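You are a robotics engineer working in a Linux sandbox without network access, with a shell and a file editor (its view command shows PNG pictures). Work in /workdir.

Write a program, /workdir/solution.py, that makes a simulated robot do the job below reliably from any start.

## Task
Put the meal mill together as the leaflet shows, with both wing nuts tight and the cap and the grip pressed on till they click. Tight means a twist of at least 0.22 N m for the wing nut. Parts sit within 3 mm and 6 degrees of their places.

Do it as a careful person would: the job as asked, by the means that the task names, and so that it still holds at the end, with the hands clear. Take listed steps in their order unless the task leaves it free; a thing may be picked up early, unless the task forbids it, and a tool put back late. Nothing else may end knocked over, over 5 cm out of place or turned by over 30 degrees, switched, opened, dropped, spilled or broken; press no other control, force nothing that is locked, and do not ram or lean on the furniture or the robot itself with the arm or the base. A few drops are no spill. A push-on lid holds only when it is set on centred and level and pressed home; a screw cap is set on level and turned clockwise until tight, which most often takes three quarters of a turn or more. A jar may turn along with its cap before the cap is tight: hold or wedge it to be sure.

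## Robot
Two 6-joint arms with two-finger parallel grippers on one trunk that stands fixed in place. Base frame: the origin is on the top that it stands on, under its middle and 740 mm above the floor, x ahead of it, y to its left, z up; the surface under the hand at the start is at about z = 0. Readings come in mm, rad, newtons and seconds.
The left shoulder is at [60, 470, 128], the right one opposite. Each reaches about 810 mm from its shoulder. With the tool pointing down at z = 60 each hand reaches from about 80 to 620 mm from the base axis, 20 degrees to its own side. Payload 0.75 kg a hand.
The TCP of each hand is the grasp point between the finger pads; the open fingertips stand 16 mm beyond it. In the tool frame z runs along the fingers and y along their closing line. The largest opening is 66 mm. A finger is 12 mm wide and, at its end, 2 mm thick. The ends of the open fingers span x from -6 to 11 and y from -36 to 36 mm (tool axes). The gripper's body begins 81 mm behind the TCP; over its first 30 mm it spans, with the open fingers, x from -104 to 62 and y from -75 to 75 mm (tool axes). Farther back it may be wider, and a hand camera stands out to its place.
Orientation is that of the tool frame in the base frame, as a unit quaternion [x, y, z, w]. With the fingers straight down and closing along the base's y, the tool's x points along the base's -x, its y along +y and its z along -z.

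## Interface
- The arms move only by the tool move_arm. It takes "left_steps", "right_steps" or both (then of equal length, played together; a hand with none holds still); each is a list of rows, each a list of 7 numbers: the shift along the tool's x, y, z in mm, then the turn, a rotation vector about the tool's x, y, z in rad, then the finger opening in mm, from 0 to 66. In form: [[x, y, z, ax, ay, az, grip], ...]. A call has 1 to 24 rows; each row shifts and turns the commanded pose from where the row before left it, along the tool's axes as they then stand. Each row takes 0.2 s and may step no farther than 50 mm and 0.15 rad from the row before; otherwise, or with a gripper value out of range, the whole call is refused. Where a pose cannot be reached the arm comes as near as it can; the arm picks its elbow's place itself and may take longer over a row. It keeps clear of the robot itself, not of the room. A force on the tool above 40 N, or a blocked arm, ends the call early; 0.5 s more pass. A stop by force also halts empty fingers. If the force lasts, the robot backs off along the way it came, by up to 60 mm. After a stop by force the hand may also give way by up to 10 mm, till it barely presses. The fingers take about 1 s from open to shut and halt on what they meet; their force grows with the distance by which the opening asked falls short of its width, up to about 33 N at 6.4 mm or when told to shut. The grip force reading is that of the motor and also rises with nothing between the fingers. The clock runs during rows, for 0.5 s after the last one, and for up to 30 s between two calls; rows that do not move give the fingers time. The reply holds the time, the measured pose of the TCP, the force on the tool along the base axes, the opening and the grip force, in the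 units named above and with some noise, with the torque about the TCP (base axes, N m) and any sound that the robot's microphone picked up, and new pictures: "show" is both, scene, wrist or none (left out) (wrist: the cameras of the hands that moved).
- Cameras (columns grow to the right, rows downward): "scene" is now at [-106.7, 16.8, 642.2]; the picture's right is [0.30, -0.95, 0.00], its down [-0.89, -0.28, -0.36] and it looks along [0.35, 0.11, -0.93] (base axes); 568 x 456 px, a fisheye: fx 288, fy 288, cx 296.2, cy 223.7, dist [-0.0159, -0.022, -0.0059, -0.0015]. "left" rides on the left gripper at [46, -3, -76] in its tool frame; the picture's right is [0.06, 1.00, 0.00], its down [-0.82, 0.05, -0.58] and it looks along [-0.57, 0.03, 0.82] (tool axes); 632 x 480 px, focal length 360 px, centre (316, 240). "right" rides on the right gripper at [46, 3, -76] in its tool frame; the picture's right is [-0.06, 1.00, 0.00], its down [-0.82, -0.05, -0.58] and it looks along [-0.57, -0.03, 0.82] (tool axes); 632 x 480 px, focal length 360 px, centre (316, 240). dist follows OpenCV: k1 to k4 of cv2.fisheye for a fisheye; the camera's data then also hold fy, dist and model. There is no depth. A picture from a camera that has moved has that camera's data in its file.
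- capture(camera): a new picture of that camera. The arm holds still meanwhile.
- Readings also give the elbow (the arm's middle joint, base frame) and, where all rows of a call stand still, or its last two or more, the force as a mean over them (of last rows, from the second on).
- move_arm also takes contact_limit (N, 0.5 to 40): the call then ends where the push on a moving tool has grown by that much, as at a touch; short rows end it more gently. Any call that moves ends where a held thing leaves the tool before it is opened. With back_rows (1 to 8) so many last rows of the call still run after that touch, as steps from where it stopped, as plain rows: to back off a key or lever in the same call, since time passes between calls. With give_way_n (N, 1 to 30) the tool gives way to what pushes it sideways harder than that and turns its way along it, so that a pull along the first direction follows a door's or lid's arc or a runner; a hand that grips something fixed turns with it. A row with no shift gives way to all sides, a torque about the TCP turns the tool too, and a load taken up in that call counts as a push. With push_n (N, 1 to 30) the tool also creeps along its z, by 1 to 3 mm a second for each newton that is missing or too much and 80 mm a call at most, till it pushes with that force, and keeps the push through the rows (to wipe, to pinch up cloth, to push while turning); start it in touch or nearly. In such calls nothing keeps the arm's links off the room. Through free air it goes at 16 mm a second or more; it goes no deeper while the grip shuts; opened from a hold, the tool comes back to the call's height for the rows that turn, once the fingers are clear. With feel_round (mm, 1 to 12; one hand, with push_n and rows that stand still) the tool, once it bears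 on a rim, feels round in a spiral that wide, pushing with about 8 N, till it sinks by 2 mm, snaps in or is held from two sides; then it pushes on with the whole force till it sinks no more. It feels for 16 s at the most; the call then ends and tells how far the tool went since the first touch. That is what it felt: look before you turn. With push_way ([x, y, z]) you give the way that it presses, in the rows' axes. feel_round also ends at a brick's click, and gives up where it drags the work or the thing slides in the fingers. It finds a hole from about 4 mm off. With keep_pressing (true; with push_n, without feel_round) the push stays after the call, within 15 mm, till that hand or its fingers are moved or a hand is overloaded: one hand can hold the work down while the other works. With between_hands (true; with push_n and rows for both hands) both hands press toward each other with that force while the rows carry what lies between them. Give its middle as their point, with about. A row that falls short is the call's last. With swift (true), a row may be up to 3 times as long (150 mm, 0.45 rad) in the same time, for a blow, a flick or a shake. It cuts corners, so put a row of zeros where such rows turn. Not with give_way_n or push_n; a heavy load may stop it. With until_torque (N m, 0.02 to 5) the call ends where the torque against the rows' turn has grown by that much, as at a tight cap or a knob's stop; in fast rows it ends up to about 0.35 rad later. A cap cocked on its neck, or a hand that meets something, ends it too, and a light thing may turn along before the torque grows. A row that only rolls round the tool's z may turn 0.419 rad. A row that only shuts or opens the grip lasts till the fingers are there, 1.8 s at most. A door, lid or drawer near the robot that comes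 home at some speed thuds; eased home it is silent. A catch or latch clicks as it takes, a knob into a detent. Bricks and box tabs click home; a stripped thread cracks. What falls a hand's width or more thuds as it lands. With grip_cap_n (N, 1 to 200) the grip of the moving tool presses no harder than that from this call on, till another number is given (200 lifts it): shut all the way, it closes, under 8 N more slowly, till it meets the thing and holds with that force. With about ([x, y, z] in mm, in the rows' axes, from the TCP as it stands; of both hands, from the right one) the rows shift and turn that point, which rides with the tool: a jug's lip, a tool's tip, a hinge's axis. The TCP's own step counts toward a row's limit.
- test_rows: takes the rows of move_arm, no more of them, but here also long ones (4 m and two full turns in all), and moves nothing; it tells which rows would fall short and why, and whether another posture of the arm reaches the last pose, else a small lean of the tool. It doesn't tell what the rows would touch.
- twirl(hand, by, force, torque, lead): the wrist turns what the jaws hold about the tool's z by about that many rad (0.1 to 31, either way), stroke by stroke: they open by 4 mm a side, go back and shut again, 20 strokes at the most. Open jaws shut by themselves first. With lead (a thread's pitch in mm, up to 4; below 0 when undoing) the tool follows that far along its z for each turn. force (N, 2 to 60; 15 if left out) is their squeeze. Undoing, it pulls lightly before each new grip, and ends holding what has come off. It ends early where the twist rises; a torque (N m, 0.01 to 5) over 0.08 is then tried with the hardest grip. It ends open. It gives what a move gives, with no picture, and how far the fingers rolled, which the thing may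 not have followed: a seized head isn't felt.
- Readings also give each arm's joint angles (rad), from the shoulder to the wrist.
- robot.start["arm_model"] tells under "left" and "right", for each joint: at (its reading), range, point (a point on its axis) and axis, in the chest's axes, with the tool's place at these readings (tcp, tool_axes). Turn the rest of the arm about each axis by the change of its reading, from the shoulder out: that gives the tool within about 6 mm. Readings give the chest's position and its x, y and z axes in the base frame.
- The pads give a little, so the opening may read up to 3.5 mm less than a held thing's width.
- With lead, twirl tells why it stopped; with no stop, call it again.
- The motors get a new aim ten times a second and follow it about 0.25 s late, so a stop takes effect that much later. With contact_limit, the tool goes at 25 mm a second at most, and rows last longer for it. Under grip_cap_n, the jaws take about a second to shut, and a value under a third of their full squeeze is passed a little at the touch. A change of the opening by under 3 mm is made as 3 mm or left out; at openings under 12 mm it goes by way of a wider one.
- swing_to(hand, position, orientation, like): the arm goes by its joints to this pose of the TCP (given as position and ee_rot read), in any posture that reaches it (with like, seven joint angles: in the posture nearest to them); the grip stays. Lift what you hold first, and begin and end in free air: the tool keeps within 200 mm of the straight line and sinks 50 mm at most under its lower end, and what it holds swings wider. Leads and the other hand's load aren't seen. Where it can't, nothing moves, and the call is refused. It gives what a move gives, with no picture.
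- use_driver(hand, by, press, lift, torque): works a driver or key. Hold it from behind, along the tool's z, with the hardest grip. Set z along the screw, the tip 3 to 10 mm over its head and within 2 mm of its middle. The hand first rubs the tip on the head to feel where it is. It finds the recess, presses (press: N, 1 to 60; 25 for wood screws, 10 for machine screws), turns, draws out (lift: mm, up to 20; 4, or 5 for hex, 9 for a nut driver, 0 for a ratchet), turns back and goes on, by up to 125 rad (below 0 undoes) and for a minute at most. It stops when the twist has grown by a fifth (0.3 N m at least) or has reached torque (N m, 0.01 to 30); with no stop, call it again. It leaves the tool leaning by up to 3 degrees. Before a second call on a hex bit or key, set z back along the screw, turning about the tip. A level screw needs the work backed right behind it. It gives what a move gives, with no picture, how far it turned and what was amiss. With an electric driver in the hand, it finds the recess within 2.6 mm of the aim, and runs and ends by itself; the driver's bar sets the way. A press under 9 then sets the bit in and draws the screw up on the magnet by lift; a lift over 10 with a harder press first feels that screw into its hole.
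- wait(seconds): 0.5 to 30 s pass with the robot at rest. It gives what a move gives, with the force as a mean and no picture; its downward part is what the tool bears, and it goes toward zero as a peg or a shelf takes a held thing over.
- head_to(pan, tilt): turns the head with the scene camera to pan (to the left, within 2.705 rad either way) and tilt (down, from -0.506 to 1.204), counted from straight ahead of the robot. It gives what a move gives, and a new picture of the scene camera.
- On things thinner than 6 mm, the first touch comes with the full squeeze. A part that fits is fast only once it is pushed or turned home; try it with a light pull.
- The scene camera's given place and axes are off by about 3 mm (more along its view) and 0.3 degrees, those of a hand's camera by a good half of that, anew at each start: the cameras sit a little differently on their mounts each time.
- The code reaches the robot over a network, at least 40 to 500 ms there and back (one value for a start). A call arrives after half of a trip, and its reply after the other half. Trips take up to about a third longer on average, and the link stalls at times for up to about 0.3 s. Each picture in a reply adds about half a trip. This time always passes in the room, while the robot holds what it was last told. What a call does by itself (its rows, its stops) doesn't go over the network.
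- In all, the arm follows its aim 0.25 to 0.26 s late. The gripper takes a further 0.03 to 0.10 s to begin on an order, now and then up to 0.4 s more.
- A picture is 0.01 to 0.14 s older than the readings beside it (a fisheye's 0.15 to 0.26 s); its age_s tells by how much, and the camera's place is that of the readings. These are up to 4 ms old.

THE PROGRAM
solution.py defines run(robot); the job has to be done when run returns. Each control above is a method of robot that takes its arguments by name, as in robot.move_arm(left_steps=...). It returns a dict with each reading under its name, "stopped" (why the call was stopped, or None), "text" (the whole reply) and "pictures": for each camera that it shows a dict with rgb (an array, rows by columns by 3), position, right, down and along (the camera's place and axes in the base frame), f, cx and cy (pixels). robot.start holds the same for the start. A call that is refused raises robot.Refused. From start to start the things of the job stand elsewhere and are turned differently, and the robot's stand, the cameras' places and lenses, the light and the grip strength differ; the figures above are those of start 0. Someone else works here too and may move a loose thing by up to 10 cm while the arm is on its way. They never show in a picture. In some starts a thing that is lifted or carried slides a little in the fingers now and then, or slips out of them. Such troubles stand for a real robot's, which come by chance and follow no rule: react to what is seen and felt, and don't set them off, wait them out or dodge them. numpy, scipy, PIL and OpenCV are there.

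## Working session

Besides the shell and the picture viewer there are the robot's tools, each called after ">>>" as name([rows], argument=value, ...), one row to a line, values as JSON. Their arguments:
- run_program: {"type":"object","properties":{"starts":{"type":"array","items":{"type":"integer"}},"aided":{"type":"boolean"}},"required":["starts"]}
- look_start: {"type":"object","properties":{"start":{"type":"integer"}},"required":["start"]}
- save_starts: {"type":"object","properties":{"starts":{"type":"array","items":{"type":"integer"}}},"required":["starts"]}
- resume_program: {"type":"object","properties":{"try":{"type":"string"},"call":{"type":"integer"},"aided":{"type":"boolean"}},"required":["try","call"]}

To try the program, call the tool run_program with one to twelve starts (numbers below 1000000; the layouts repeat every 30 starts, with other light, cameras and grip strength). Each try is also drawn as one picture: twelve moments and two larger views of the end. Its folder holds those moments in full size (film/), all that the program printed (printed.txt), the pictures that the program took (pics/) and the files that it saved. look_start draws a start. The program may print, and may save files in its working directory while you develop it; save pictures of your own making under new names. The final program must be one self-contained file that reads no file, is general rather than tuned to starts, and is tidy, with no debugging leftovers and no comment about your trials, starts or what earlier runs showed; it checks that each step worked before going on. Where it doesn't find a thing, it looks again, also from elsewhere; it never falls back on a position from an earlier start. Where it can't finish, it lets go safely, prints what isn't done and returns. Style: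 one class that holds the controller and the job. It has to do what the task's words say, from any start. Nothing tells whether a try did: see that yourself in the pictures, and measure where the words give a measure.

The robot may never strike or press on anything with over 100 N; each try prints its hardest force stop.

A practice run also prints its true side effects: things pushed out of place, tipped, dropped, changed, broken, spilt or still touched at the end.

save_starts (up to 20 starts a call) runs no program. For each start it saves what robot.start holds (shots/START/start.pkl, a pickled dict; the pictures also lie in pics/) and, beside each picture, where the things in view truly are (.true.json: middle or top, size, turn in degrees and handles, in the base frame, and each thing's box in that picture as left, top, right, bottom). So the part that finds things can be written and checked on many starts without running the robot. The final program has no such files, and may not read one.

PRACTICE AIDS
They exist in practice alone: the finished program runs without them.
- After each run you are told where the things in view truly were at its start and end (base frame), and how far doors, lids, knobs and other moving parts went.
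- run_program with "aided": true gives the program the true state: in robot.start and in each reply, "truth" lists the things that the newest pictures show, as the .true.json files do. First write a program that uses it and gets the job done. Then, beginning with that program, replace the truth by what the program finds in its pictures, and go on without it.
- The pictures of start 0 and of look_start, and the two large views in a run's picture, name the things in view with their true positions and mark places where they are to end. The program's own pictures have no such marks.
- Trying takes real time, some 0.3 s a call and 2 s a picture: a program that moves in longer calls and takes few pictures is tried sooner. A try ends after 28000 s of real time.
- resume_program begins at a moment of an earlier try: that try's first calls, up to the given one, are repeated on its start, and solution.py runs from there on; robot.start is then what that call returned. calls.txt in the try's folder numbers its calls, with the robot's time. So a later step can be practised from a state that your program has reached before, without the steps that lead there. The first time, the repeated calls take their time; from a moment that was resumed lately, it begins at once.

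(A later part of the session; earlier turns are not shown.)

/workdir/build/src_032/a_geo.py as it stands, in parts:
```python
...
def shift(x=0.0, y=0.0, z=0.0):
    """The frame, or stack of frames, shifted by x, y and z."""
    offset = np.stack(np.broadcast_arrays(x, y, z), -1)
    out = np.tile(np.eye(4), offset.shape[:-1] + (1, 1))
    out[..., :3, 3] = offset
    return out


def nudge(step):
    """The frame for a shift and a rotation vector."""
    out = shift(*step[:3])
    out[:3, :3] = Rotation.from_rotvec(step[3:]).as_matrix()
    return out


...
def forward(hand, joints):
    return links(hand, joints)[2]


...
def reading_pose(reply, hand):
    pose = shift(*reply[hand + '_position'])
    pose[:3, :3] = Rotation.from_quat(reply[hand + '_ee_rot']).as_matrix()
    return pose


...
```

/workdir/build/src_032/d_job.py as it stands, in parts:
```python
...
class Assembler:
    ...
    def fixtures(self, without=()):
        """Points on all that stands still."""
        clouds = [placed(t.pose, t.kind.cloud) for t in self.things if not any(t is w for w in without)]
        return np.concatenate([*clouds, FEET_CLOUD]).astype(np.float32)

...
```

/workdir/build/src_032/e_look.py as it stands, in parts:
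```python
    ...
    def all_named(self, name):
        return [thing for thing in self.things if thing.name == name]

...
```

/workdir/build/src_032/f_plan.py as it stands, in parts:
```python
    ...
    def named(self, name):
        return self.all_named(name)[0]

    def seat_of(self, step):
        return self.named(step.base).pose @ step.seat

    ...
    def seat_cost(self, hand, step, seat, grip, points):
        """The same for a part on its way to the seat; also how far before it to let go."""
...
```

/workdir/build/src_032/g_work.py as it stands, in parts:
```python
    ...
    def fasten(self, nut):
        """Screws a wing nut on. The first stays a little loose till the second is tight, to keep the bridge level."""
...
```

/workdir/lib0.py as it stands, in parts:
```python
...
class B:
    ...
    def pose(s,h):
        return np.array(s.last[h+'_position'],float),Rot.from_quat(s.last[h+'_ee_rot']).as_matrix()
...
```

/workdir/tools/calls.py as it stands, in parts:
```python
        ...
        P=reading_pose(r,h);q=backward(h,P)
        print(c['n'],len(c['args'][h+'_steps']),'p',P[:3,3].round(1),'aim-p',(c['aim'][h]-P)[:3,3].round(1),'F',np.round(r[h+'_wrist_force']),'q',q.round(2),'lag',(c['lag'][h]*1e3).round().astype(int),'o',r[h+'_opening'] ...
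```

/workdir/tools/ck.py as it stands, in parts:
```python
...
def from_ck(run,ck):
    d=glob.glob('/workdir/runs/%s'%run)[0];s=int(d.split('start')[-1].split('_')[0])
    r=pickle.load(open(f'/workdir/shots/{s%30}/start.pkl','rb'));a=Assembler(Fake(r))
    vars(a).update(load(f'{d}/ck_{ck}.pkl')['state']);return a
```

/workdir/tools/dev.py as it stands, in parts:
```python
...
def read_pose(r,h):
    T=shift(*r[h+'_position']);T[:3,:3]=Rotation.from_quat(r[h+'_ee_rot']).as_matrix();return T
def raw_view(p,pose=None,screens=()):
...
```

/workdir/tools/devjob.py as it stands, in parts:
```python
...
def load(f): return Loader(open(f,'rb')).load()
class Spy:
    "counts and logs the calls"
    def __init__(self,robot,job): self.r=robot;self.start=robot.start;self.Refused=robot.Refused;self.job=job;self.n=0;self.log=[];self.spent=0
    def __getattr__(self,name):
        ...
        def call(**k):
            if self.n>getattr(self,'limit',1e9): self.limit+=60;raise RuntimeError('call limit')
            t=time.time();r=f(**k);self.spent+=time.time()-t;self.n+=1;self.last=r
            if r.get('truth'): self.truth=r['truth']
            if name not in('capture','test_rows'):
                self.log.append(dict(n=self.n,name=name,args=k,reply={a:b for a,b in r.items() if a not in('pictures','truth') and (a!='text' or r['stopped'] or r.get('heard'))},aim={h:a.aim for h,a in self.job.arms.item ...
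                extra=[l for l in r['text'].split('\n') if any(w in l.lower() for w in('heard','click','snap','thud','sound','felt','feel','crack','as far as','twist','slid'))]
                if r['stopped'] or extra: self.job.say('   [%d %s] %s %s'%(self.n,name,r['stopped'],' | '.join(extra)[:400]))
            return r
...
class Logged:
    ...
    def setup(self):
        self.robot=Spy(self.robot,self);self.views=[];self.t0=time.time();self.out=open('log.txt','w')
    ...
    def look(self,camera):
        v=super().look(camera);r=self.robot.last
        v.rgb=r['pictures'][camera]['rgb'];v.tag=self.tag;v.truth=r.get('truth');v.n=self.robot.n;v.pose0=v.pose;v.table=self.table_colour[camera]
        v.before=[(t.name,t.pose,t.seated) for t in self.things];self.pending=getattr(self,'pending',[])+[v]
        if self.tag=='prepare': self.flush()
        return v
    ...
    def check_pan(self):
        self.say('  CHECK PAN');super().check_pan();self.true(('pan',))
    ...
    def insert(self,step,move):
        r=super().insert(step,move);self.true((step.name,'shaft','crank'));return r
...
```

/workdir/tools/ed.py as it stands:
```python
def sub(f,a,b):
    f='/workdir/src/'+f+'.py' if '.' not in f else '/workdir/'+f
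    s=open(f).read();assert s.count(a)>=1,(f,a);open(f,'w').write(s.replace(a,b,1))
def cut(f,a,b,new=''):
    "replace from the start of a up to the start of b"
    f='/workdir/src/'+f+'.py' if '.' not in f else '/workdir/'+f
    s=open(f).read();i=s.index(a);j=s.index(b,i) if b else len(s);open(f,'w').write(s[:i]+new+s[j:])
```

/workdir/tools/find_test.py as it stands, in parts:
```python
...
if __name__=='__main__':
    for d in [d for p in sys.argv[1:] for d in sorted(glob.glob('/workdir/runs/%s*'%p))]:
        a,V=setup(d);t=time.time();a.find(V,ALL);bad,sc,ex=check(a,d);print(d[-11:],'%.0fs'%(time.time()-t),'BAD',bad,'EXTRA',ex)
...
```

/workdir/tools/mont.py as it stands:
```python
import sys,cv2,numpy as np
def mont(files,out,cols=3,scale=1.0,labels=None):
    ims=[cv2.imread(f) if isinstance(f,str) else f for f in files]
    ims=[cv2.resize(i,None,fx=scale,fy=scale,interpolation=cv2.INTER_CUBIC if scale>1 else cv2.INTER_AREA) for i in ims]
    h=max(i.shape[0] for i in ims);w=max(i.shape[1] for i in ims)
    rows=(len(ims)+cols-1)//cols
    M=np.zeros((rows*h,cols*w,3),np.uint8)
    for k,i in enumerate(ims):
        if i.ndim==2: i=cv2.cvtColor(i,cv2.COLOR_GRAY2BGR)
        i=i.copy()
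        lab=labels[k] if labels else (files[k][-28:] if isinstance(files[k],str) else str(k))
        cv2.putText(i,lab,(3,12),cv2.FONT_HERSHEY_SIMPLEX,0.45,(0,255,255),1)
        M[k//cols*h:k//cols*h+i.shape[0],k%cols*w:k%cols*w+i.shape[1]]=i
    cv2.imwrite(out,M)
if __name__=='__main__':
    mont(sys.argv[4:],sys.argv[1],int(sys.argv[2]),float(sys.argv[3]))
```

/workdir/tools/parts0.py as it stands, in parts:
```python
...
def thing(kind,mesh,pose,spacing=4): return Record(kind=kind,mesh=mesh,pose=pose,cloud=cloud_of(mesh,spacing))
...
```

>>> run_program(starts=[10,11,14,16,17,21,22,0,13,19], aided=true)

```text
start 10: the program crashed; ended at 0 s after 0 calls; force stops 0; side effects: none; picture: runs/032_start10/film.png
truly, at the start (base frame, mm): meal pan middle [169.0, 67.0, 17.0], turned 2.0 degrees; mill shaft middle [291.0, 261.0, 104.0], turned -98.0 degrees; cone burr middle [307.0, -179.0, 17.0], turned 49.0 degrees; ring burr middle [406.0, -309.0, 14.0], turned 30.0 degrees; feed worm middle [172.0, -305.0, 16.0], turned -73.0 degrees; hopper middle [550.0, 90.0, 33.0], turned 111.0 degrees; spacer middle [209.0, 509.0, 10.0], turned 61.0 degrees; spacer middle [413.0, 412.0, 10.0], turned 72.0 degrees; bridge middle [481.0, -127.0, 17.0], turned -92.0 degrees; bush middle [162.0, 259.0, 11.0], turned 19.0 degrees; setting ring middle [173.0, -113.0, 7.0], turned 41.0 degrees; crank middle [395.0, -173.0, 23.0], turned 66.0 degrees; wing nut middle [452.0, 305.0, 8.0], turned -153.0 degrees; wing nut middle [247.0, 107.0, 8.0], turned -82.0 degrees; crank grip middle [432.0, 494.0, 15.0], turned 115.0 degrees; shaft cap middle [290.0, -291.0, 10.0], turned 70.0 degrees
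truly, at the end (base frame, mm): meal pan middle [169.0, 67.0, 17.0], turned 2.0 degrees; mill shaft middle [291.0, 261.0, 104.0], turned -98.0 degrees; cone burr middle [307.0, -179.0, 17.0], turned 49.0 degrees; ring burr middle [406.0, -309.0, 14.0], turned 30.0 degrees; feed worm middle [172.0, -305.0, 16.0], turned -73.0 degrees; hopper middle [550.0, 90.0, 33.0], turned 111.0 degrees; spacer middle [209.0, 509.0, 10.0], turned 61.0 degrees; spacer middle [413.0, 412.0, 10.0], turned 72.0 degrees; bridge middle [481.0, -127.0, 17.0], turned -92.0 degrees; bush middle [162.0, 259.0, 11.0], turned 19.0 degrees; setting ring middle [173.0, -113.0, 7.0], turned 41.0 degrees; crank middle [395.0, -173.0, 23.0], turned 66.0 degrees; wing nut middle [452.0, 305.0, 8.0], turned -153.0 degrees; wing nut middle [247.0, 107.0, 8.0], turned -82.0 degrees; crank grip middle [432.0, 494.0, 15.0], turned 115.0 degrees; shaft cap middle [290.0, -291.0, 10.0], turned 70.0 degrees
Traceback (most recent call last):
  File "solution.py", line 35, in run
    a.checkpoint('end')
    ~~~~~~~~~~~~^^^^^^^
  File "/workdir/tools/devjob.py", line 116, in checkpoint
    self.say('CHECKPOINT',name,'call',self.robot.n,'real %.0f (robot %.0f) clock %.0f'%(time.time()-self.t0,self.robot.spent,self.reply['clock']))
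                                                                                                                             ^^^^^^^^^^
AttributeError: 'Dev' object has no attribute 'reply'

start 11: the program crashed; ended at 0 s after 0 calls; force stops 0; side effects: none; picture: runs/032_start11/film.png
truly, at the start (base frame, mm): meal pan middle [195.0, -156.0, 17.0], turned 5.0 degrees; mill shaft middle [254.0, 182.0, 104.0], turned -99.0 degrees; cone burr middle [77.0, -217.0, 17.0], turned -111.0 degrees; ring burr middle [277.0, -428.0, 14.0], turned 165.0 degrees; feed worm middle [196.0, -23.0, 16.0], turned -75.0 degrees; hopper middle [577.0, -52.0, 33.0], turned 10.0 degrees; spacer middle [132.0, 204.0, 10.0], turned 4.0 degrees; spacer middle [241.0, 31.0, 10.0], turned 49.0 degrees; bridge middle [393.0, -228.0, 17.0], turned -103.0 degrees; bush middle [168.0, 325.0, 11.0], turned 91.0 degrees; setting ring middle [242.0, -257.0, 7.0], turned 2.0 degrees; crank middle [540.0, -241.0, 23.0], turned -123.0 degrees; wing nut middle [194.0, 415.0, 8.0], turned 137.0 degrees; wing nut middle [453.0, 376.0, 8.0], turned 109.0 degrees; crank grip middle [375.0, 273.0, 15.0], turned 132.0 degrees; shaft cap middle [325.0, -360.0, 10.0], turned -4.0 degrees
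truly, at the end (base frame, mm): meal pan middle [195.0, -156.0, 17.0], turned 5.0 degrees; mill shaft middle [254.0, 182.0, 104.0], turned -99.0 degrees; cone burr middle [77.0, -217.0, 17.0], turned -111.0 degrees; ring burr middle [277.0, -428.0, 14.0], turned 165.0 degrees; feed worm middle [196.0, -23.0, 16.0], turned -75.0 degrees; hopper middle [577.0, -52.0, 33.0], turned 10.0 degrees; spacer middle [132.0, 204.0, 10.0], turned 4.0 degrees; spacer middle [241.0, 31.0, 10.0], turned 49.0 degrees; bridge middle [393.0, -228.0, 17.0], turned -103.0 degrees; bush middle [168.0, 325.0, 11.0], turned 91.0 degrees; setting ring middle [242.0, -257.0, 7.0], turned 2.0 degrees; crank middle [540.0, -241.0, 23.0], turned -123.0 degrees; wing nut middle [194.0, 415.0, 8.0], turned 137.0 degrees; wing nut middle [453.0, 376.0, 8.0], turned 109.0 degrees; crank grip middle [375.0, 273.0, 15.0], turned 132.0 degrees; shaft cap middle [325.0, -360.0, 10.0], turned -4.0 degrees
Traceback (most recent call last):
  File "solution.py", line 35, in run
    a.checkpoint('end')
    ~~~~~~~~~~~~^^^^^^^
  File "/workdir/tools/devjob.py", line 116, in checkpoint
    self.say('CHECKPOINT',name,'call',self.robot.n,'real %.0f (robot %.0f) clock %.0f'%(time.time()-self.t0,self.robot.spent,self.reply['clock']))
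                                                                                                                             ^^^^^^^^^^
AttributeError: 'Dev' object has no attribute 'reply'

start 14: the program crashed; ended at 0 s after 0 calls; force stops 0; side effects: none; picture: runs/032_start14/film.png
truly, at the start (base frame, mm): meal pan middle [167.0, 11.0, 17.0], turned 93.0 degrees; mill shaft middle [275.0, 176.0, 104.0], turned -98.0 degrees; cone burr middle [199.0, -203.0, 17.0], turned 113.0 degrees; ring burr middle [195.0, -323.0, 14.0], turned 105.0 degrees; feed worm middle [348.0, -169.0, 16.0], turned 25.0 degrees; hopper middle [415.0, 191.0, 33.0], turned -102.0 degrees; spacer middle [339.0, 379.0, 10.0], turned -50.0 degrees; spacer middle [150.0, 145.0, 10.0], turned 17.0 degrees; bridge middle [435.0, -241.0, 17.0], turned -109.0 degrees; bush middle [218.0, 149.0, 11.0], turned 64.0 degrees; setting ring middle [282.0, -190.0, 7.0], turned 106.0 degrees; crank middle [493.0, -44.0, 23.0], turned 45.0 degrees; wing nut middle [347.0, 328.0, 8.0], turned 28.0 degrees; wing nut middle [148.0, 335.0, 8.0], turned -155.0 degrees; crank grip middle [148.0, 204.0, 15.0], turned -169.0 degrees; shaft cap middle [371.0, -402.0, 10.0], turned -139.0 degrees
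truly, at the end (base frame, mm): meal pan middle [167.0, 11.0, 17.0], turned 93.0 degrees; mill shaft middle [275.0, 176.0, 104.0], turned -98.0 degrees; cone burr middle [199.0, -203.0, 17.0], turned 113.0 degrees; ring burr middle [195.0, -323.0, 14.0], turned 105.0 degrees; feed worm middle [348.0, -169.0, 16.0], turned 25.0 degrees; hopper middle [415.0, 191.0, 33.0], turned -102.0 degrees; spacer middle [339.0, 379.0, 10.0], turned -50.0 degrees; spacer middle [150.0, 145.0, 10.0], turned 17.0 degrees; bridge middle [435.0, -241.0, 17.0], turned -109.0 degrees; bush middle [218.0, 149.0, 11.0], turned 64.0 degrees; setting ring middle [282.0, -190.0, 7.0], turned 106.0 degrees; crank middle [493.0, -44.0, 23.0], turned 45.0 degrees; wing nut middle [347.0, 328.0, 8.0], turned 28.0 degrees; wing nut middle [148.0, 335.0, 8.0], turned -155.0 degrees; crank grip middle [148.0, 204.0, 15.0], turned -169.0 degrees; shaft cap middle [371.0, -402.0, 10.0], turned -139.0 degrees
Traceback (most recent call last):
  File "solution.py", line 35, in run
    a.checkpoint('end')
    ~~~~~~~~~~~~^^^^^^^
  File "/workdir/tools/devjob.py", line 116, in checkpoint
    self.say('CHECKPOINT',name,'call',self.robot.n,'real %.0f (robot %.0f) clock %.0f'%(time.time()-self.t0,self.robot.spent,self.reply['clock']))
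                                                                                                                             ^^^^^^^^^^
AttributeError: 'Dev' object has no attribute 'reply'

start 16: the program crashed; ended at 0 s after 0 calls; force stops 0; side effects: none; picture: runs/032_start16/film.png
truly, at the start (base frame, mm): meal pan middle [365.0, -468.0, 17.0], turned 116.0 degrees; mill shaft middle [283.0, 198.0, 104.0], turned -78.0 degrees; cone burr middle [312.0, -233.0, 17.0], turned -59.0 degrees; ring burr middle [177.0, -197.0, 14.0], turned -79.0 degrees; feed worm middle [360.0, -322.0, 16.0], turned 134.0 degrees; hopper middle [421.0, 107.0, 33.0], turned 89.0 degrees; spacer middle [273.0, 426.0, 10.0], turned 93.0 degrees; spacer middle [305.0, 377.0, 10.0], turned 48.0 degrees; bridge middle [449.0, -204.0, 17.0], turned -94.0 degrees; bush middle [448.0, 337.0, 11.0], turned -64.0 degrees; setting ring middle [211.0, -273.0, 7.0], turned 108.0 degrees; crank middle [194.0, 20.0, 23.0], turned 112.0 degrees; wing nut middle [285.0, 81.0, 8.0], turned 175.0 degrees; wing nut middle [379.0, 382.0, 8.0], turned -90.0 degrees; crank grip middle [139.0, 291.0, 15.0], turned -10.0 degrees; shaft cap middle [512.0, -197.0, 10.0], turned 29.0 degrees
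truly, at the end (base frame, mm): meal pan middle [365.0, -468.0, 17.0], turned 116.0 degrees; mill shaft middle [283.0, 198.0, 104.0], turned -78.0 degrees; cone burr middle [312.0, -233.0, 17.0], turned -59.0 degrees; ring burr middle [177.0, -197.0, 14.0], turned -79.0 degrees; feed worm middle [360.0, -322.0, 16.0], turned 134.0 degrees; hopper middle [421.0, 107.0, 33.0], turned 89.0 degrees; spacer middle [273.0, 426.0, 10.0], turned 93.0 degrees; spacer middle [305.0, 377.0, 10.0], turned 48.0 degrees; bridge middle [449.0, -204.0, 17.0], turned -94.0 degrees; bush middle [448.0, 337.0, 11.0], turned -64.0 degrees; setting ring middle [211.0, -273.0, 7.0], turned 108.0 degrees; crank middle [194.0, 20.0, 23.0], turned 112.0 degrees; wing nut middle [285.0, 81.0, 8.0], turned 175.0 degrees; wing nut middle [379.0, 382.0, 8.0], turned -90.0 degrees; crank grip middle [139.0, 291.0, 15.0], turned -10.0 degrees; shaft cap middle [512.0, -197.0, 10.0], turned 29.0 degrees
Traceback (most recent call last):
  File "solution.py", line 35, in run
    a.checkpoint('end')
    ~~~~~~~~~~~~^^^^^^^
  File "/workdir/tools/devjob.py", line 116, in checkpoint
    self.say('CHECKPOINT',name,'call',self.robot.n,'real %.0f (robot %.0f) clock %.0f'%(time.time()-self.t0,self.robot.spent,self.reply['clock']))
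                                                                                                                             ^^^^^^^^^^
AttributeError: 'Dev' object has no attribute 'reply'

start 17: the program crashed; ended at 0 s after 0 calls; force stops 0; side effects: none; picture: runs/032_start17/film.png
truly, at the start (base frame, mm): meal pan middle [139.0, -33.0, 17.0], turned 3.0 degrees; mill shaft middle [248.0, 177.0, 104.0], turned -94.0 degrees; cone burr middle [320.0, -169.0, 17.0], turned 90.0 degrees; ring burr middle [57.0, -275.0, 14.0], turned -167.0 degrees; feed worm middle [219.0, -265.0, 16.0], turned 163.0 degrees; hopper middle [533.0, 1.0, 33.0], turned 124.0 degrees; spacer middle [414.0, 326.0, 10.0], turned -90.0 degrees; spacer middle [319.0, 310.0, 10.0], turned -8.0 degrees; bridge middle [533.0, -241.0, 17.0], turned -112.0 degrees; bush middle [343.0, 191.0, 11.0], turned 117.0 degrees; setting ring middle [229.0, -326.0, 7.0], turned -83.0 degrees; crank middle [437.0, -334.0, 23.0], turned -105.0 degrees; wing nut middle [434.0, 165.0, 8.0], turned 155.0 degrees; wing nut middle [170.0, 355.0, 8.0], turned -149.0 degrees; crank grip middle [161.0, 259.0, 15.0], turned 109.0 degrees; shaft cap middle [364.0, -315.0, 10.0], turned -73.0 degrees
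truly, at the end (base frame, mm): meal pan middle [139.0, -33.0, 17.0], turned 3.0 degrees; mill shaft middle [248.0, 177.0, 104.0], turned -94.0 degrees; cone burr middle [320.0, -169.0, 17.0], turned 90.0 degrees; ring burr middle [57.0, -275.0, 14.0], turned -167.0 degrees; feed worm middle [219.0, -265.0, 16.0], turned 163.0 degrees; hopper middle [533.0, 1.0, 33.0], turned 124.0 degrees; spacer middle [414.0, 326.0, 10.0], turned -90.0 degrees; spacer middle [319.0, 310.0, 10.0], turned -8.0 degrees; bridge middle [533.0, -241.0, 17.0], turned -112.0 degrees; bush middle [343.0, 191.0, 11.0], turned 117.0 degrees; setting ring middle [229.0, -326.0, 7.0], turned -83.0 degrees; crank middle [437.0, -334.0, 23.0], turned -105.0 degrees; wing nut middle [434.0, 165.0, 8.0], turned 155.0 degrees; wing nut middle [170.0, 355.0, 8.0], turned -149.0 degrees; crank grip middle [161.0, 259.0, 15.0], turned 109.0 degrees; shaft cap middle [364.0, -315.0, 10.0], turned -73.0 degrees
Traceback (most recent call last):
  File "solution.py", line 35, in run
    a.checkpoint('end')
    ~~~~~~~~~~~~^^^^^^^
  File "/workdir/tools/devjob.py", line 116, in checkpoint
    self.say('CHECKPOINT',name,'call',self.robot.n,'real %.0f (robot %.0f) clock %.0f'%(time.time()-self.t0,self.robot.spent,self.reply['clock']))
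                                                                                                                             ^^^^^^^^^^
AttributeError: 'Dev' object has no attribute 'reply'

start 21: the program crashed; ended at 0 s after 0 calls; force stops 0; side effects: none; picture: runs/032_start21/film.png
truly, at the start (base frame, mm): meal pan middle [346.0, -299.0, 17.0], turned 168.0 degrees; mill shaft middle [136.0, 28.0, 104.0], turned -108.0 degrees; cone burr middle [147.0, -582.0, 17.0], turned 67.0 degrees; ring burr middle [105.0, -329.0, 14.0], turned 67.0 degrees; feed worm middle [161.0, -160.0, 16.0], turned -82.0 degrees; hopper middle [411.0, 63.0, 33.0], turned -89.0 degrees; spacer middle [406.0, 291.0, 10.0], turned -172.0 degrees; spacer middle [167.0, 289.0, 10.0], turned 0.0 degrees; bridge middle [538.0, -250.0, 17.0], turned -63.0 degrees; bush middle [211.0, -234.0, 11.0], turned -49.0 degrees; setting ring middle [653.0, -330.0, 7.0], turned 34.0 degrees; crank middle [424.0, -460.0, 23.0], turned -65.0 degrees; wing nut middle [154.0, 222.0, 8.0], turned 36.0 degrees; wing nut middle [455.0, 231.0, 8.0], turned 140.0 degrees; crank grip middle [310.0, 318.0, 15.0], turned 103.0 degrees; shaft cap middle [242.0, -512.0, 10.0], turned -48.0 degrees
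truly, at the end (base frame, mm): meal pan middle [346.0, -299.0, 17.0], turned 168.0 degrees; mill shaft middle [136.0, 28.0, 104.0], turned -108.0 degrees; cone burr middle [147.0, -582.0, 17.0], turned 67.0 degrees; ring burr middle [105.0, -329.0, 14.0], turned 67.0 degrees; feed worm middle [161.0, -160.0, 16.0], turned -82.0 degrees; hopper middle [411.0, 63.0, 33.0], turned -89.0 degrees; spacer middle [406.0, 291.0, 10.0], turned -172.0 degrees; spacer middle [167.0, 289.0, 10.0], turned 0.0 degrees; bridge middle [538.0, -250.0, 17.0], turned -63.0 degrees; bush middle [211.0, -234.0, 11.0], turned -49.0 degrees; setting ring middle [653.0, -330.0, 7.0], turned 34.0 degrees; crank middle [424.0, -460.0, 23.0], turned -65.0 degrees; wing nut middle [154.0, 222.0, 8.0], turned 36.0 degrees; wing nut middle [455.0, 231.0, 8.0], turned 140.0 degrees; crank grip middle [310.0, 318.0, 15.0], turned 103.0 degrees; shaft cap middle [242.0, -512.0, 10.0], turned -48.0 degrees
Traceback (most recent call last):
  File "solution.py", line 35, in run
    a.checkpoint('end')
    ~~~~~~~~~~~~^^^^^^^
  File "/workdir/tools/devjob.py", line 116, in checkpoint
    self.say('CHECKPOINT',name,'call',self.robot.n,'real %.0f (robot %.0f) clock %.0f'%(time.time()-self.t0,self.robot.spent,self.reply['clock']))
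                                                                                                                             ^^^^^^^^^^
AttributeError: 'Dev' object has no attribute 'reply'

start 22: the program crashed; ended at 0 s after 0 calls; force stops 0; side effects: none; picture: runs/032_start22/film.png
truly, at the start (base frame, mm): meal pan middle [293.0, -60.0, 17.0], turned 4.0 degrees; mill shaft middle [169.0, 331.0, 104.0], turned -81.0 degrees; cone burr middle [216.0, 76.0, 17.0], turned 91.0 degrees; ring burr middle [202.0, -183.0, 14.0], turned -62.0 degrees; feed worm middle [317.0, 48.0, 16.0], turned 63.0 degrees; hopper middle [578.0, 156.0, 33.0], turned -98.0 degrees; spacer middle [453.0, 565.0, 10.0], turned 54.0 degrees; spacer middle [310.0, 423.0, 10.0], turned -125.0 degrees; bridge middle [474.0, -59.0, 17.0], turned -82.0 degrees; bush middle [226.0, 285.0, 11.0], turned 159.0 degrees; setting ring middle [126.0, 100.0, 7.0], turned -106.0 degrees; crank middle [407.0, 355.0, 23.0], turned 47.0 degrees; wing nut middle [304.0, 590.0, 8.0], turned -134.0 degrees; wing nut middle [390.0, 450.0, 8.0], turned 83.0 degrees; crank grip middle [108.0, 608.0, 15.0], turned -164.0 degrees; peg board middle [255.0, 500.0, 10.0], turned -90.0 degrees
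truly, at the end (base frame, mm): meal pan middle [293.0, -60.0, 17.0], turned 4.0 degrees; mill shaft middle [169.0, 331.0, 104.0], turned -81.0 degrees; cone burr middle [216.0, 76.0, 17.0], turned 91.0 degrees; ring burr middle [202.0, -183.0, 14.0], turned -62.0 degrees; feed worm middle [317.0, 48.0, 16.0], turned 63.0 degrees; hopper middle [578.0, 156.0, 33.0], turned -98.0 degrees; spacer middle [453.0, 565.0, 10.0], turned 54.0 degrees; spacer middle [310.0, 423.0, 10.0], turned -125.0 degrees; bridge middle [474.0, -59.0, 17.0], turned -82.0 degrees; bush middle [226.0, 285.0, 11.0], turned 159.0 degrees; setting ring middle [126.0, 100.0, 7.0], turned -106.0 degrees; crank middle [407.0, 355.0, 23.0], turned 47.0 degrees; wing nut middle [304.0, 590.0, 8.0], turned -134.0 degrees; wing nut middle [390.0, 450.0, 8.0], turned 83.0 degrees; crank grip middle [108.0, 608.0, 15.0], turned -164.0 degrees; peg board middle [255.0, 500.0, 10.0], turned -90.0 degrees
Traceback (most recent call last):
  File "solution.py", line 35, in run
    a.checkpoint('end')
    ~~~~~~~~~~~~^^^^^^^
  File "/workdir/tools/devjob.py", line 116, in checkpoint
    self.say('CHECKPOINT',name,'call',self.robot.n,'real %.0f (robot %.0f) clock %.0f'%(time.time()-self.t0,self.robot.spent,self.reply['clock']))
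                                                                                                                             ^^^^^^^^^^
AttributeError: 'Dev' object has no attribute 'reply'

start 0: the program crashed; ended at 0 s after 0 calls; force stops 0; side effects: none; picture: runs/032_start0/film.png
truly, at the start (base frame, mm): meal pan middle [182.0, -166.0, 17.0], turned -11.0 degrees; mill shaft middle [110.0, 101.0, 104.0], turned -65.0 degrees; cone burr middle [290.0, -228.0, 17.0], turned 63.0 degrees; ring burr middle [52.0, -144.0, 14.0], turned -121.0 degrees; feed worm middle [246.0, -434.0, 16.0], turned 166.0 degrees; hopper middle [395.0, 190.0, 33.0], turned -90.0 degrees; spacer middle [325.0, 68.0, 10.0], turned 69.0 degrees; spacer middle [267.0, 361.0, 22.0], turned 140.0 degrees; bridge middle [547.0, -212.0, 17.0], turned -71.0 degrees; bush middle [209.0, 371.0, 23.0], turned -16.0 degrees; setting ring middle [350.0, -308.0, 7.0], turned -178.0 degrees; crank middle [522.0, -38.0, 23.0], turned 129.0 degrees; wing nut middle [158.0, 282.0, 8.0], turned -94.0 degrees; wing nut middle [356.0, 435.0, 8.0], turned 10.0 degrees; crank grip middle [335.0, 342.0, 15.0], turned -82.0 degrees; shaft cap middle [152.0, -295.0, 10.0], turned 66.0 degrees
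truly, at the end (base frame, mm): meal pan middle [182.0, -166.0, 17.0], turned -11.0 degrees; mill shaft middle [110.0, 101.0, 104.0], turned -65.0 degrees; cone burr middle [290.0, -228.0, 17.0], turned 63.0 degrees; ring burr middle [52.0, -144.0, 14.0], turned -121.0 degrees; feed worm middle [246.0, -434.0, 16.0], turned 166.0 degrees; hopper middle [395.0, 190.0, 33.0], turned -90.0 degrees; spacer middle [325.0, 68.0, 10.0], turned 69.0 degrees; spacer middle [267.0, 361.0, 22.0], turned 140.0 degrees; bridge middle [547.0, -212.0, 17.0], turned -71.0 degrees; bush middle [209.0, 371.0, 23.0], turned -16.0 degrees; setting ring middle [350.0, -308.0, 7.0], turned -178.0 degrees; crank middle [522.0, -38.0, 23.0], turned 129.0 degrees; wing nut middle [158.0, 282.0, 8.0], turned -94.0 degrees; wing nut middle [356.0, 435.0, 8.0], turned 10.0 degrees; crank grip middle [335.0, 342.0, 15.0], turned -82.0 degrees; shaft cap middle [152.0, -295.0, 10.0], turned 66.0 degrees
Traceback (most recent call last):
  File "solution.py", line 35, in run
    a.checkpoint('end')
    ~~~~~~~~~~~~^^^^^^^
  File "/workdir/tools/devjob.py", line 116, in checkpoint
    self.say('CHECKPOINT',name,'call',self.robot.n,'real %.0f (robot %.0f) clock %.0f'%(time.time()-self.t0,self.robot.spent,self.reply['clock']))
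                                                                                                                             ^^^^^^^^^^
AttributeError: 'Dev' object has no attribute 'reply'

start 13: the program crashed; ended at 0 s after 0 calls; force stops 0; side effects: none; picture: runs/032_start13/film.png
truly, at the start (base frame, mm): meal pan middle [221.0, -137.0, 17.0], turned 151.0 degrees; mill shaft middle [255.0, 280.0, 104.0], turned -68.0 degrees; cone burr middle [444.0, 59.0, 17.0], turned 110.0 degrees; ring burr middle [89.0, -261.0, 14.0], turned -173.0 degrees; feed worm middle [187.0, -368.0, 16.0], turned -160.0 degrees; hopper middle [419.0, 265.0, 33.0], turned -100.0 degrees; spacer middle [162.0, 387.0, 10.0], turned 41.0 degrees; spacer middle [166.0, 255.0, 10.0], turned 75.0 degrees; bridge middle [522.0, -163.0, 17.0], turned -53.0 degrees; bush middle [532.0, 52.0, 11.0], turned -67.0 degrees; setting ring middle [450.0, -321.0, 7.0], turned 50.0 degrees; crank middle [329.0, -138.0, 23.0], turned -88.0 degrees; wing nut middle [455.0, 488.0, 8.0], turned 13.0 degrees; wing nut middle [273.0, 83.0, 16.0], turned -63.0 degrees; crank grip middle [386.0, 480.0, 15.0], turned -90.0 degrees; shaft cap middle [303.0, -290.0, 10.0], turned 49.0 degrees
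truly, at the end (base frame, mm): meal pan middle [221.0, -137.0, 17.0], turned 151.0 degrees; mill shaft middle [255.0, 280.0, 104.0], turned -68.0 degrees; cone burr middle [444.0, 59.0, 17.0], turned 110.0 degrees; ring burr middle [89.0, -261.0, 14.0], turned -173.0 degrees; feed worm middle [187.0, -368.0, 16.0], turned -160.0 degrees; hopper middle [419.0, 265.0, 33.0], turned -100.0 degrees; spacer middle [162.0, 387.0, 10.0], turned 41.0 degrees; spacer middle [166.0, 255.0, 10.0], turned 75.0 degrees; bridge middle [522.0, -163.0, 17.0], turned -53.0 degrees; bush middle [532.0, 52.0, 11.0], turned -67.0 degrees; setting ring middle [450.0, -321.0, 7.0], turned 50.0 degrees; crank middle [329.0, -138.0, 23.0], turned -88.0 degrees; wing nut middle [455.0, 488.0, 8.0], turned 13.0 degrees; wing nut middle [273.0, 83.0, 16.0], turned -63.0 degrees; crank grip middle [386.0, 480.0, 15.0], turned -90.0 degrees; shaft cap middle [303.0, -290.0, 10.0], turned 49.0 degrees
Traceback (most recent call last):
  File "solution.py", line 35, in run
    a.checkpoint('end')
    ~~~~~~~~~~~~^^^^^^^
  File "/workdir/tools/devjob.py", line 116, in checkpoint
    self.say('CHECKPOINT',name,'call',self.robot.n,'real %.0f (robot %.0f) clock %.0f'%(time.time()-self.t0,self.robot.spent,self.reply['clock']))
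                                                                                                                             ^^^^^^^^^^
AttributeError: 'Dev' object has no attribute 'reply'

start 19: the program crashed; ended at 0 s after 0 calls; force stops 0; side effects: none; picture: runs/032_start19/film.png
truly, at the start (base frame, mm): meal pan middle [215.0, -222.0, 17.0], turned -179.0 degrees; mill shaft middle [165.0, -8.0, 104.0], turned -83.0 degrees; cone burr middle [216.0, -467.0, 17.0], turned -167.0 degrees; ring burr middle [311.0, -400.0, 14.0], turned -111.0 degrees; feed worm middle [393.0, -243.0, 16.0], turned 101.0 degrees; hopper middle [382.0, 68.0, 33.0], turned 92.0 degrees; spacer middle [112.0, 202.0, 10.0], turned -132.0 degrees; bridge middle [521.0, -257.0, 17.0], turned -102.0 degrees; bush middle [420.0, -101.0, 11.0], turned 127.0 degrees; setting ring middle [514.0, -385.0, 7.0], turned 110.0 degrees; crank middle [310.0, -543.0, 23.0], turned -58.0 degrees; wing nut middle [124.0, 277.0, 8.0], turned -79.0 degrees; wing nut middle [352.0, 268.0, 8.0], turned -112.0 degrees; crank grip middle [450.0, 207.0, 15.0], turned 11.0 degrees; shaft cap middle [204.0, -323.0, 10.0], turned 52.0 degrees; bridge rest middle [521.0, -257.0, 6.0], turned -102.0 degrees
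truly, at the end (base frame, mm): meal pan middle [215.0, -222.0, 17.0], turned -179.0 degrees; mill shaft middle [165.0, -8.0, 104.0], turned -83.0 degrees; cone burr middle [216.0, -467.0, 17.0], turned -167.0 degrees; ring burr middle [311.0, -400.0, 14.0], turned -111.0 degrees; feed worm middle [393.0, -243.0, 16.0], turned 101.0 degrees; hopper middle [382.0, 68.0, 33.0], turned 92.0 degrees; spacer middle [112.0, 202.0, 10.0], turned -132.0 degrees; bridge middle [521.0, -257.0, 17.0], turned -102.0 degrees; bush middle [420.0, -101.0, 11.0], turned 127.0 degrees; setting ring middle [514.0, -385.0, 7.0], turned 110.0 degrees; crank middle [310.0, -543.0, 23.0], turned -58.0 degrees; wing nut middle [124.0, 277.0, 8.0], turned -79.0 degrees; wing nut middle [352.0, 268.0, 8.0], turned -112.0 degrees; crank grip middle [450.0, 207.0, 15.0], turned 11.0 degrees; shaft cap middle [204.0, -323.0, 10.0], turned 52.0 degrees; bridge rest middle [521.0, -257.0, 6.0], turned -102.0 degrees
Traceback (most recent call last):
  File "solution.py", line 35, in run
    a.checkpoint('end')
    ~~~~~~~~~~~~^^^^^^^
  File "/workdir/tools/devjob.py", line 116, in checkpoint
    self.say('CHECKPOINT',name,'call',self.robot.n,'real %.0f (robot %.0f) clock %.0f'%(time.time()-self.t0,self.robot.spent,self.reply['clock']))
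                                                                                                                             ^^^^^^^^^^
AttributeError: 'Dev' object has no attribute 'reply'
```

```bash
cd /workdir && tail -8 runs/032_start0/log.txt; rm -rf runs/032_*; python - <<'EOF'
import sys; sys.path.insert(0,'/workdir/tools')
from ed import *
sub('tools/devjob.py',"self.n=0;self.log=[]","self.n=0;self.limit=1e9;self.truth=None;self.log=[]")
sub('tools/devjob.py',"getattr(self,'limit',1e9)","self.limit")
EOF
echo '{"go_on":1,"last":1}' > cfg.json
```

```text
  File "full.py", line 1272, in find_mill
    self.note(self.robot.head_to(pan=pan, tilt=tilt))
              ~~~~~~~~~~~~~~~~~~^^^^^^^^^^^^^^^^^^^^
  File "/workdir/tools/devjob.py", line 43, in call
    if self.n>getattr(self,'limit',1e9): self.limit+=60;raise RuntimeError('call limit')
       ^^^^^^^^^^^^^^^^^^^^^^^^^^^^^^^^
TypeError: '>' not supported between instances of 'int' and 'function'
```

```bash
cd /workdir && export OMP_NUM_THREADS=1 OPENBLAS_NUM_THREADS=1 && echo '{"go_on":1}' > cfg.json && cat > tools/mock.py <<'EOF'
"a stand-in robot with perfect joints and a fixed picture, to catch exceptions"
from devjob import *
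class Mock:
    class Refused(Exception): pass
    def __init__(s,start): s.start=start;s.pose={h:reading_pose(start,h) for h in SIDE};s.open={h:66.0 for h in SIDE};s.a=None;s.width=0
    def reply(s):
        r=dict(stopped=None,text='',clock=0.0,pictures=s.start['pictures'])
        for h in SIDE:
            r[h+'_position']=s.pose[h][:3,3].tolist();r[h+'_ee_rot']=Rotation.from_matrix(s.pose[h][:3,:3]).as_quat().tolist()
            r[h+'_opening']=s.open[h];r[h+'_moment']=[0,0,0.1];r[h+'_wrist_force']=[0,0,1.0]
        return r
    def move_arm(s,**k):
        for h in SIDE:
            for row in k.get(h+'_steps',[]):
                assert np.isfinite(row).all() and norm(row[:3])<=50 and norm(row[3:6])<=0.15,row
                s.pose[h]=s.pose[h]@nudge(np.array(row[:6]));s.open[h]=max(row[6],s.width) if row[6]==0 else row[6]
        return s.reply()
    def swing_to(s,hand,position,orientation,like):
        s.pose[hand]=shift(*position);s.pose[hand][:3,:3]=Rotation.from_quat(orientation).as_matrix();return s.reply()
    def capture(s,camera): return s.reply()
    def head_to(s,**k): return s.reply()
    def wait(s,**k): return s.reply()
    def test_rows(s,**k): return {'text':''}
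class Dev(Logged,Assembler): pass
def mocked(run,ck):
    d=glob.glob('/workdir/runs/%s'%run)[0];s=int(d.split('start')[-1].split('_')[0])
    os.makedirs('/tmp/mock_start%d'%s,exist_ok=True);os.chdir('/tmp/mock_start%d'%s)
    m=Mock(pickle.load(open(f'/workdir/shots/{s%30}/start.pkl','rb')));a=Dev(m);a.setup();a.out=sys.stdout
    fresh={h:dict(vars(arm)) for h,arm in a.arms.items()}
    vars(a).update(load(f'{d}/ck_{ck}.pkl')['state'])
    for h,arm in a.arms.items():
        for k,v in fresh[h].items(): vars(arm).setdefault(k,v)
        arm.lag=np.zeros(6);arm.aim=m.pose[h]=forward(h,arm.joints)
    a.reply=m.reply();return a,m
EOF
cat > /tmp/s1.py <<'EOF'
import sys; sys.path[:0]=['/workdir/tools']
from mock import *
a,m=mocked('031_start13',12)
import dev,full
a.sight=lambda hand,focus,thing=None,sides=2:[a.look(hand)]
nuts=a.all_named('wing nut');nuts[1].seated=False
a.fasten(nuts[0]);nuts[1].seated=True
n=[0]
def tw(h): n[0]+=1;return 0.6
a.twist=tw
orig=m.move_arm
def mv(**k):
    r=orig(**k)
    if 'until_torque' in k: r['stopped']='torque'
    return r
m.move_arm=mv
try: a.fasten(nuts[1])
except RuntimeError as e: print(e)
m.move_arm=orig;m.width=10
def se(step,move,thing,sides): thing.fit=0.8;thing.pose=a.seat_of(step)@shift(0,-8);return 8
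a.seat_error=se
a.check_pan();print('ok',a.robot.n)
EOF
python /tmp/s1.py 2>&1 | sed 's/  */ /g' | cut -c1-150 | grep -v -E "^ ?[0-9]+ wings" | tail -40
```

```text
Traceback (most recent call last):
 File "/tmp/s1.py", line 4, in <module>
 import dev,full
ModuleNotFoundError: No module named 'full'
```

```bash
cd /workdir && export OMP_NUM_THREADS=1 OPENBLAS_NUM_THREADS=1 && sed -i '/^import dev,full/d' /tmp/s1.py && python /tmp/s1.py 2>&1 | sed 's/  */ /g' | cut -c1-150 | grep -v -E "^ ?[0-9]+ wings" | tail -40
```

```text
 9 over lean 0 miss 0.2 d=[-0. 0.2 0.1] r=[-0. -0. -0.] fit 0.00 sc 0.00 open [50.0, 66.0] [5]
 16 stroke -2.63..2.70 twist 0.10 [] turns 0.73 d=[-0. 0.1 0. ] r=[-0. -0. 0.] fit 0.00 sc 0.00 open [22.0, 66.0] 
 25 stroke -1.17..2.70 twist 0.10 [] turns 1.23 d=[-0. 0. 0.] r=[-0. -0. 0.] fit 0.00 sc 0.00 open [22.0, 66.0] 
 34 stroke -1.17..2.70 twist 0.10 [] turns 1.73 d=[-0. 0. 0.] r=[-0. -0. 0.] fit 0.00 sc 0.00 open [22.0, 66.0] 
 43 stroke -1.17..2.70 twist 0.10 [] turns 2.23 d=[-0. 0. 0.] r=[-0. -0. 0.] fit 0.00 sc 0.00 open [22.0, 66.0] 
 52 stroke -1.17..2.70 twist 0.10 [] turns 2.73 d=[-0. 0. 0.] r=[-0. -0. 0.] fit 0.00 sc 0.00 open [22.0, 66.0] 
 61 stroke -1.17..2.70 twist 0.10 [] turns 3.23 d=[-0. 0. 0.] r=[-0. -0. 0.] fit 0.00 sc 0.00 open [22.0, 66.0] 
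 70 stroke -1.17..2.70 twist 0.10 [] turns 3.73 d=[-0. 0. 0.] r=[-0. -0. 0.] fit 0.00 sc 0.00 open [22.0, 66.0] 
 79 stroke -1.17..2.70 twist 0.10 [] turns 4.23 d=[-0. 0. 0.] r=[-0. -0. 0.] fit 0.00 sc 0.00 open [22.0, 66.0] 
 88 stroke -1.17..2.70 twist 0.10 [] turns 4.73 d=[-0. 0. 0.] r=[-0. -0. 0.] fit 0.00 sc 0.00 open [22.0, 66.0] 
 97 stroke -1.17..2.70 twist 0.10 [] turns 5.23 d=[-0. 0. 0.] r=[-0. -0. 0.] fit 0.00 sc 0.00 open [22.0, 66.0] 
 106 stroke -1.17..2.70 twist 0.10 [] turns 5.73 d=[-0. 0. 0.] r=[-0. -0. 0.] fit 0.00 sc 0.00 open [22.0, 66.0] 
 113 stroke -1.17..-0.13 twist 0.10 [] turns 5.78 d=[-0. 0. 0.] r=[-0. -0. 0.] fit 0.00 sc 0.00 open [22.0, 66.0] 
 118 nut 2.9 over its bottom d=[-0. 0. 0.] r=[ 0. -0. -0.] fit 0.14 sc 0.10 open [66.0, 66.0] [118]
 tight True most 36.12831551628262
 125 over lean 12 miss 0.7 d=[ 0.2 -0.7 0.8] r=[ 0.1 0. -0.1] fit 0.00 sc 0.00 open [66.0, 50.0] [122]
 [129 move_arm] torque 
 130 stroke -0.12..1.53 twist 0.60 [0.6] turns 0.15 d=[ 0. -0.2 0.3] r=[ 0. 0. -0.] fit 0.00 sc 0.00 open [66.0, 22.0] 
 135 nut -0.7 over its bottom d=[0. 0. 0.] r=[-0. -0. -0.] fit 0.20 sc 0.12 open [66.0, 66.0] [135]
 tight True most inf
 144 over lean 0 miss 0.2 d=[-0. 0.2 0.1] r=[-0. -0. -0.] fit 0.00 sc 0.00 open [50.0, 66.0] [140]
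 [148 move_arm] torque 
 149 stroke -0.71..0.96 twist 0.60 [0.6] turns 5.93 d=[-0. 0.1 0. ] r=[-0. -0. 0.] fit 0.00 sc 0.00 open [22.0, 66.0] 
 154 nut 4.7 over its bottom d=[-0. -0. 0.] r=[-0. -0. -0.] fit 0.14 sc 0.10 open [66.0, 66.0] [154]
 tight False most inf
 159 over lean 0 miss 0.4 d=[ 0.1 -0.1 0.3] r=[-0.1 -0.1 -0.5] fit 0.00 sc 0.00 open [50.0, 66.0] [157]
 [163 move_arm] torque 
 164 stroke -2.77..-1.11 twist 0.60 [0.6] turns 6.08 d=[ 0. -0. 0.1] r=[-0. -0. 0.] fit 0.00 sc 0.00 open [22.0, 66.0] 
 169 nut 6.9 over its bottom d=[-0. -0. 0.] r=[-0. 0. -0.] fit 0.14 sc 0.08 open [66.0, 66.0] [169]
 tight False most inf
 174 over lean 0 miss 0.2 d=[ 0.2 -0.2 0.3] r=[-0.1 -0.1 -0. ] fit 0.00 sc 0.00 open [50.0, 66.0] [172]
 [178 move_arm] torque 
 179 stroke -2.00..-0.34 twist 0.60 [0.6] turns 6.23 d=[ 0. -0.1 0.1] r=[-0. -0. 0.] fit 0.00 sc 0.00 open [22.0, 66.0] 
 184 nut 5.4 over its bottom d=[0. 0. 0.] r=[-0. -0. -0.] fit 0.15 sc 0.10 open [66.0, 66.0] [184]
 tight False most inf
a wing nut does not get tight
 CHECK PAN
ok 184
```

```bash
cd /workdir && export OMP_NUM_THREADS=1 OPENBLAS_NUM_THREADS=1 && cat > /tmp/s2.py <<'EOF'
import sys; sys.path[:0]=['/workdir/tools']
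from mock import *
for run,ck in [(r,c) for r in('031_start13','031_start0','031_start8') for c in (2,5,6,10)]:
    a,m=mocked(run,ck);step,pan=STAGES[0],a.named('pan');seat,points=a.seat_of(step),a.fixtures([pan]);t0=time.time()
    ways=sorted(((a.seat_cost(hand,step,seat,grip,points)[0]+grip.cost,hand,i) for hand in SIDE for i,grip in enumerate(pan.kind.grips) if grip.pose[1,3]<-25))
    print(run,ck,'%.1fs'%(time.time()-t0),[(round(c,1),h,i) for c,h,i in ways if c<np.inf][:5])
a,m=mocked('031_start13',5);m.width=10
def se(step,move,thing,sides): thing.fit=0.8;thing.pose=a.seat_of(step)@shift(0,-8);return 8
a.seat_error=se
a.check_pan();print('ok',a.robot.n)
EOF
python /tmp/s2.py 2>&1 | sed 's/  */ /g' | cut -c1-150 | tail -40
```

```text
031_start13 2 0.2s [(np.float64(0.6), 'left', 15), (np.float64(0.6), 'right', 15), (np.float64(0.6), 'left', 17), (np.float64(0.7), 'right', 17), (np.
031_start13 5 0.2s [(np.float64(0.7), 'right', 17), (np.float64(0.7), 'left', 17), (np.float64(0.8), 'right', 15), (np.float64(0.9), 'left', 15), (np.
031_start13 6 0.2s [(np.float64(2.5), 'left', 19)]
031_start13 10 0.2s []
031_start0 2 0.2s [(np.float64(0.7), 'right', 13), (np.float64(0.7), 'left', 13), (np.float64(1.0), 'right', 15), (np.float64(1.0), 'left', 15), (np.f
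031_start0 5 0.2s [(np.float64(1.1), 'left', 8), (np.float64(1.1), 'right', 15), (np.float64(1.1), 'left', 15), (np.float64(1.2), 'left', 38), (np.flo
031_start0 6 0.2s []
031_start0 10 0.2s []
031_start8 2 0.2s [(np.float64(0.6), 'right', 15), (np.float64(0.7), 'right', 17), (np.float64(0.7), 'right', 19), (np.float64(0.7), 'right', 13), (np
031_start8 5 0.2s [(np.float64(0.7), 'right', 17), (np.float64(0.7), 'right', 19), (np.float64(0.9), 'right', 21), (np.float64(0.9), 'right', 10), (np
031_start8 6 0.1s [(np.float64(0.8), 'right', 21), (np.float64(1.0), 'right', 11), (np.float64(1.1), 'right', 44), (np.float64(1.5), 'right', 34)]
031_start8 10 0.1s [(np.float64(0.8), 'right', 21), (np.float64(1.0), 'right', 11), (np.float64(1.1), 'right', 44), (np.float64(1.4), 'right', 34)]
 CHECK PAN
 7 grasp d=[ 0.7 -0.9 -0.8] r=[ 0. 0. -0.5] fit 0.00 sc 0.00 open [66.0, 25.0] 
 20 grasp d=[ 0.5 0.4 -0.2] r=[-0. 0. 0.2] fit 0.00 sc 0.00 open [25.0, 20.0] 
 33 grasp d=[ 0.7 -0.9 -1.1] r=[-0. 0. -0.5] fit 0.00 sc 0.00 open [20.0, 25.0] 
ok 39
```

```bash
cd /workdir && cat cfg.json && rm -rf build/src_032 && cp -r src build/src_032 && diff solution.py tools/harness.py
```

```text
{"go_on":1}
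```

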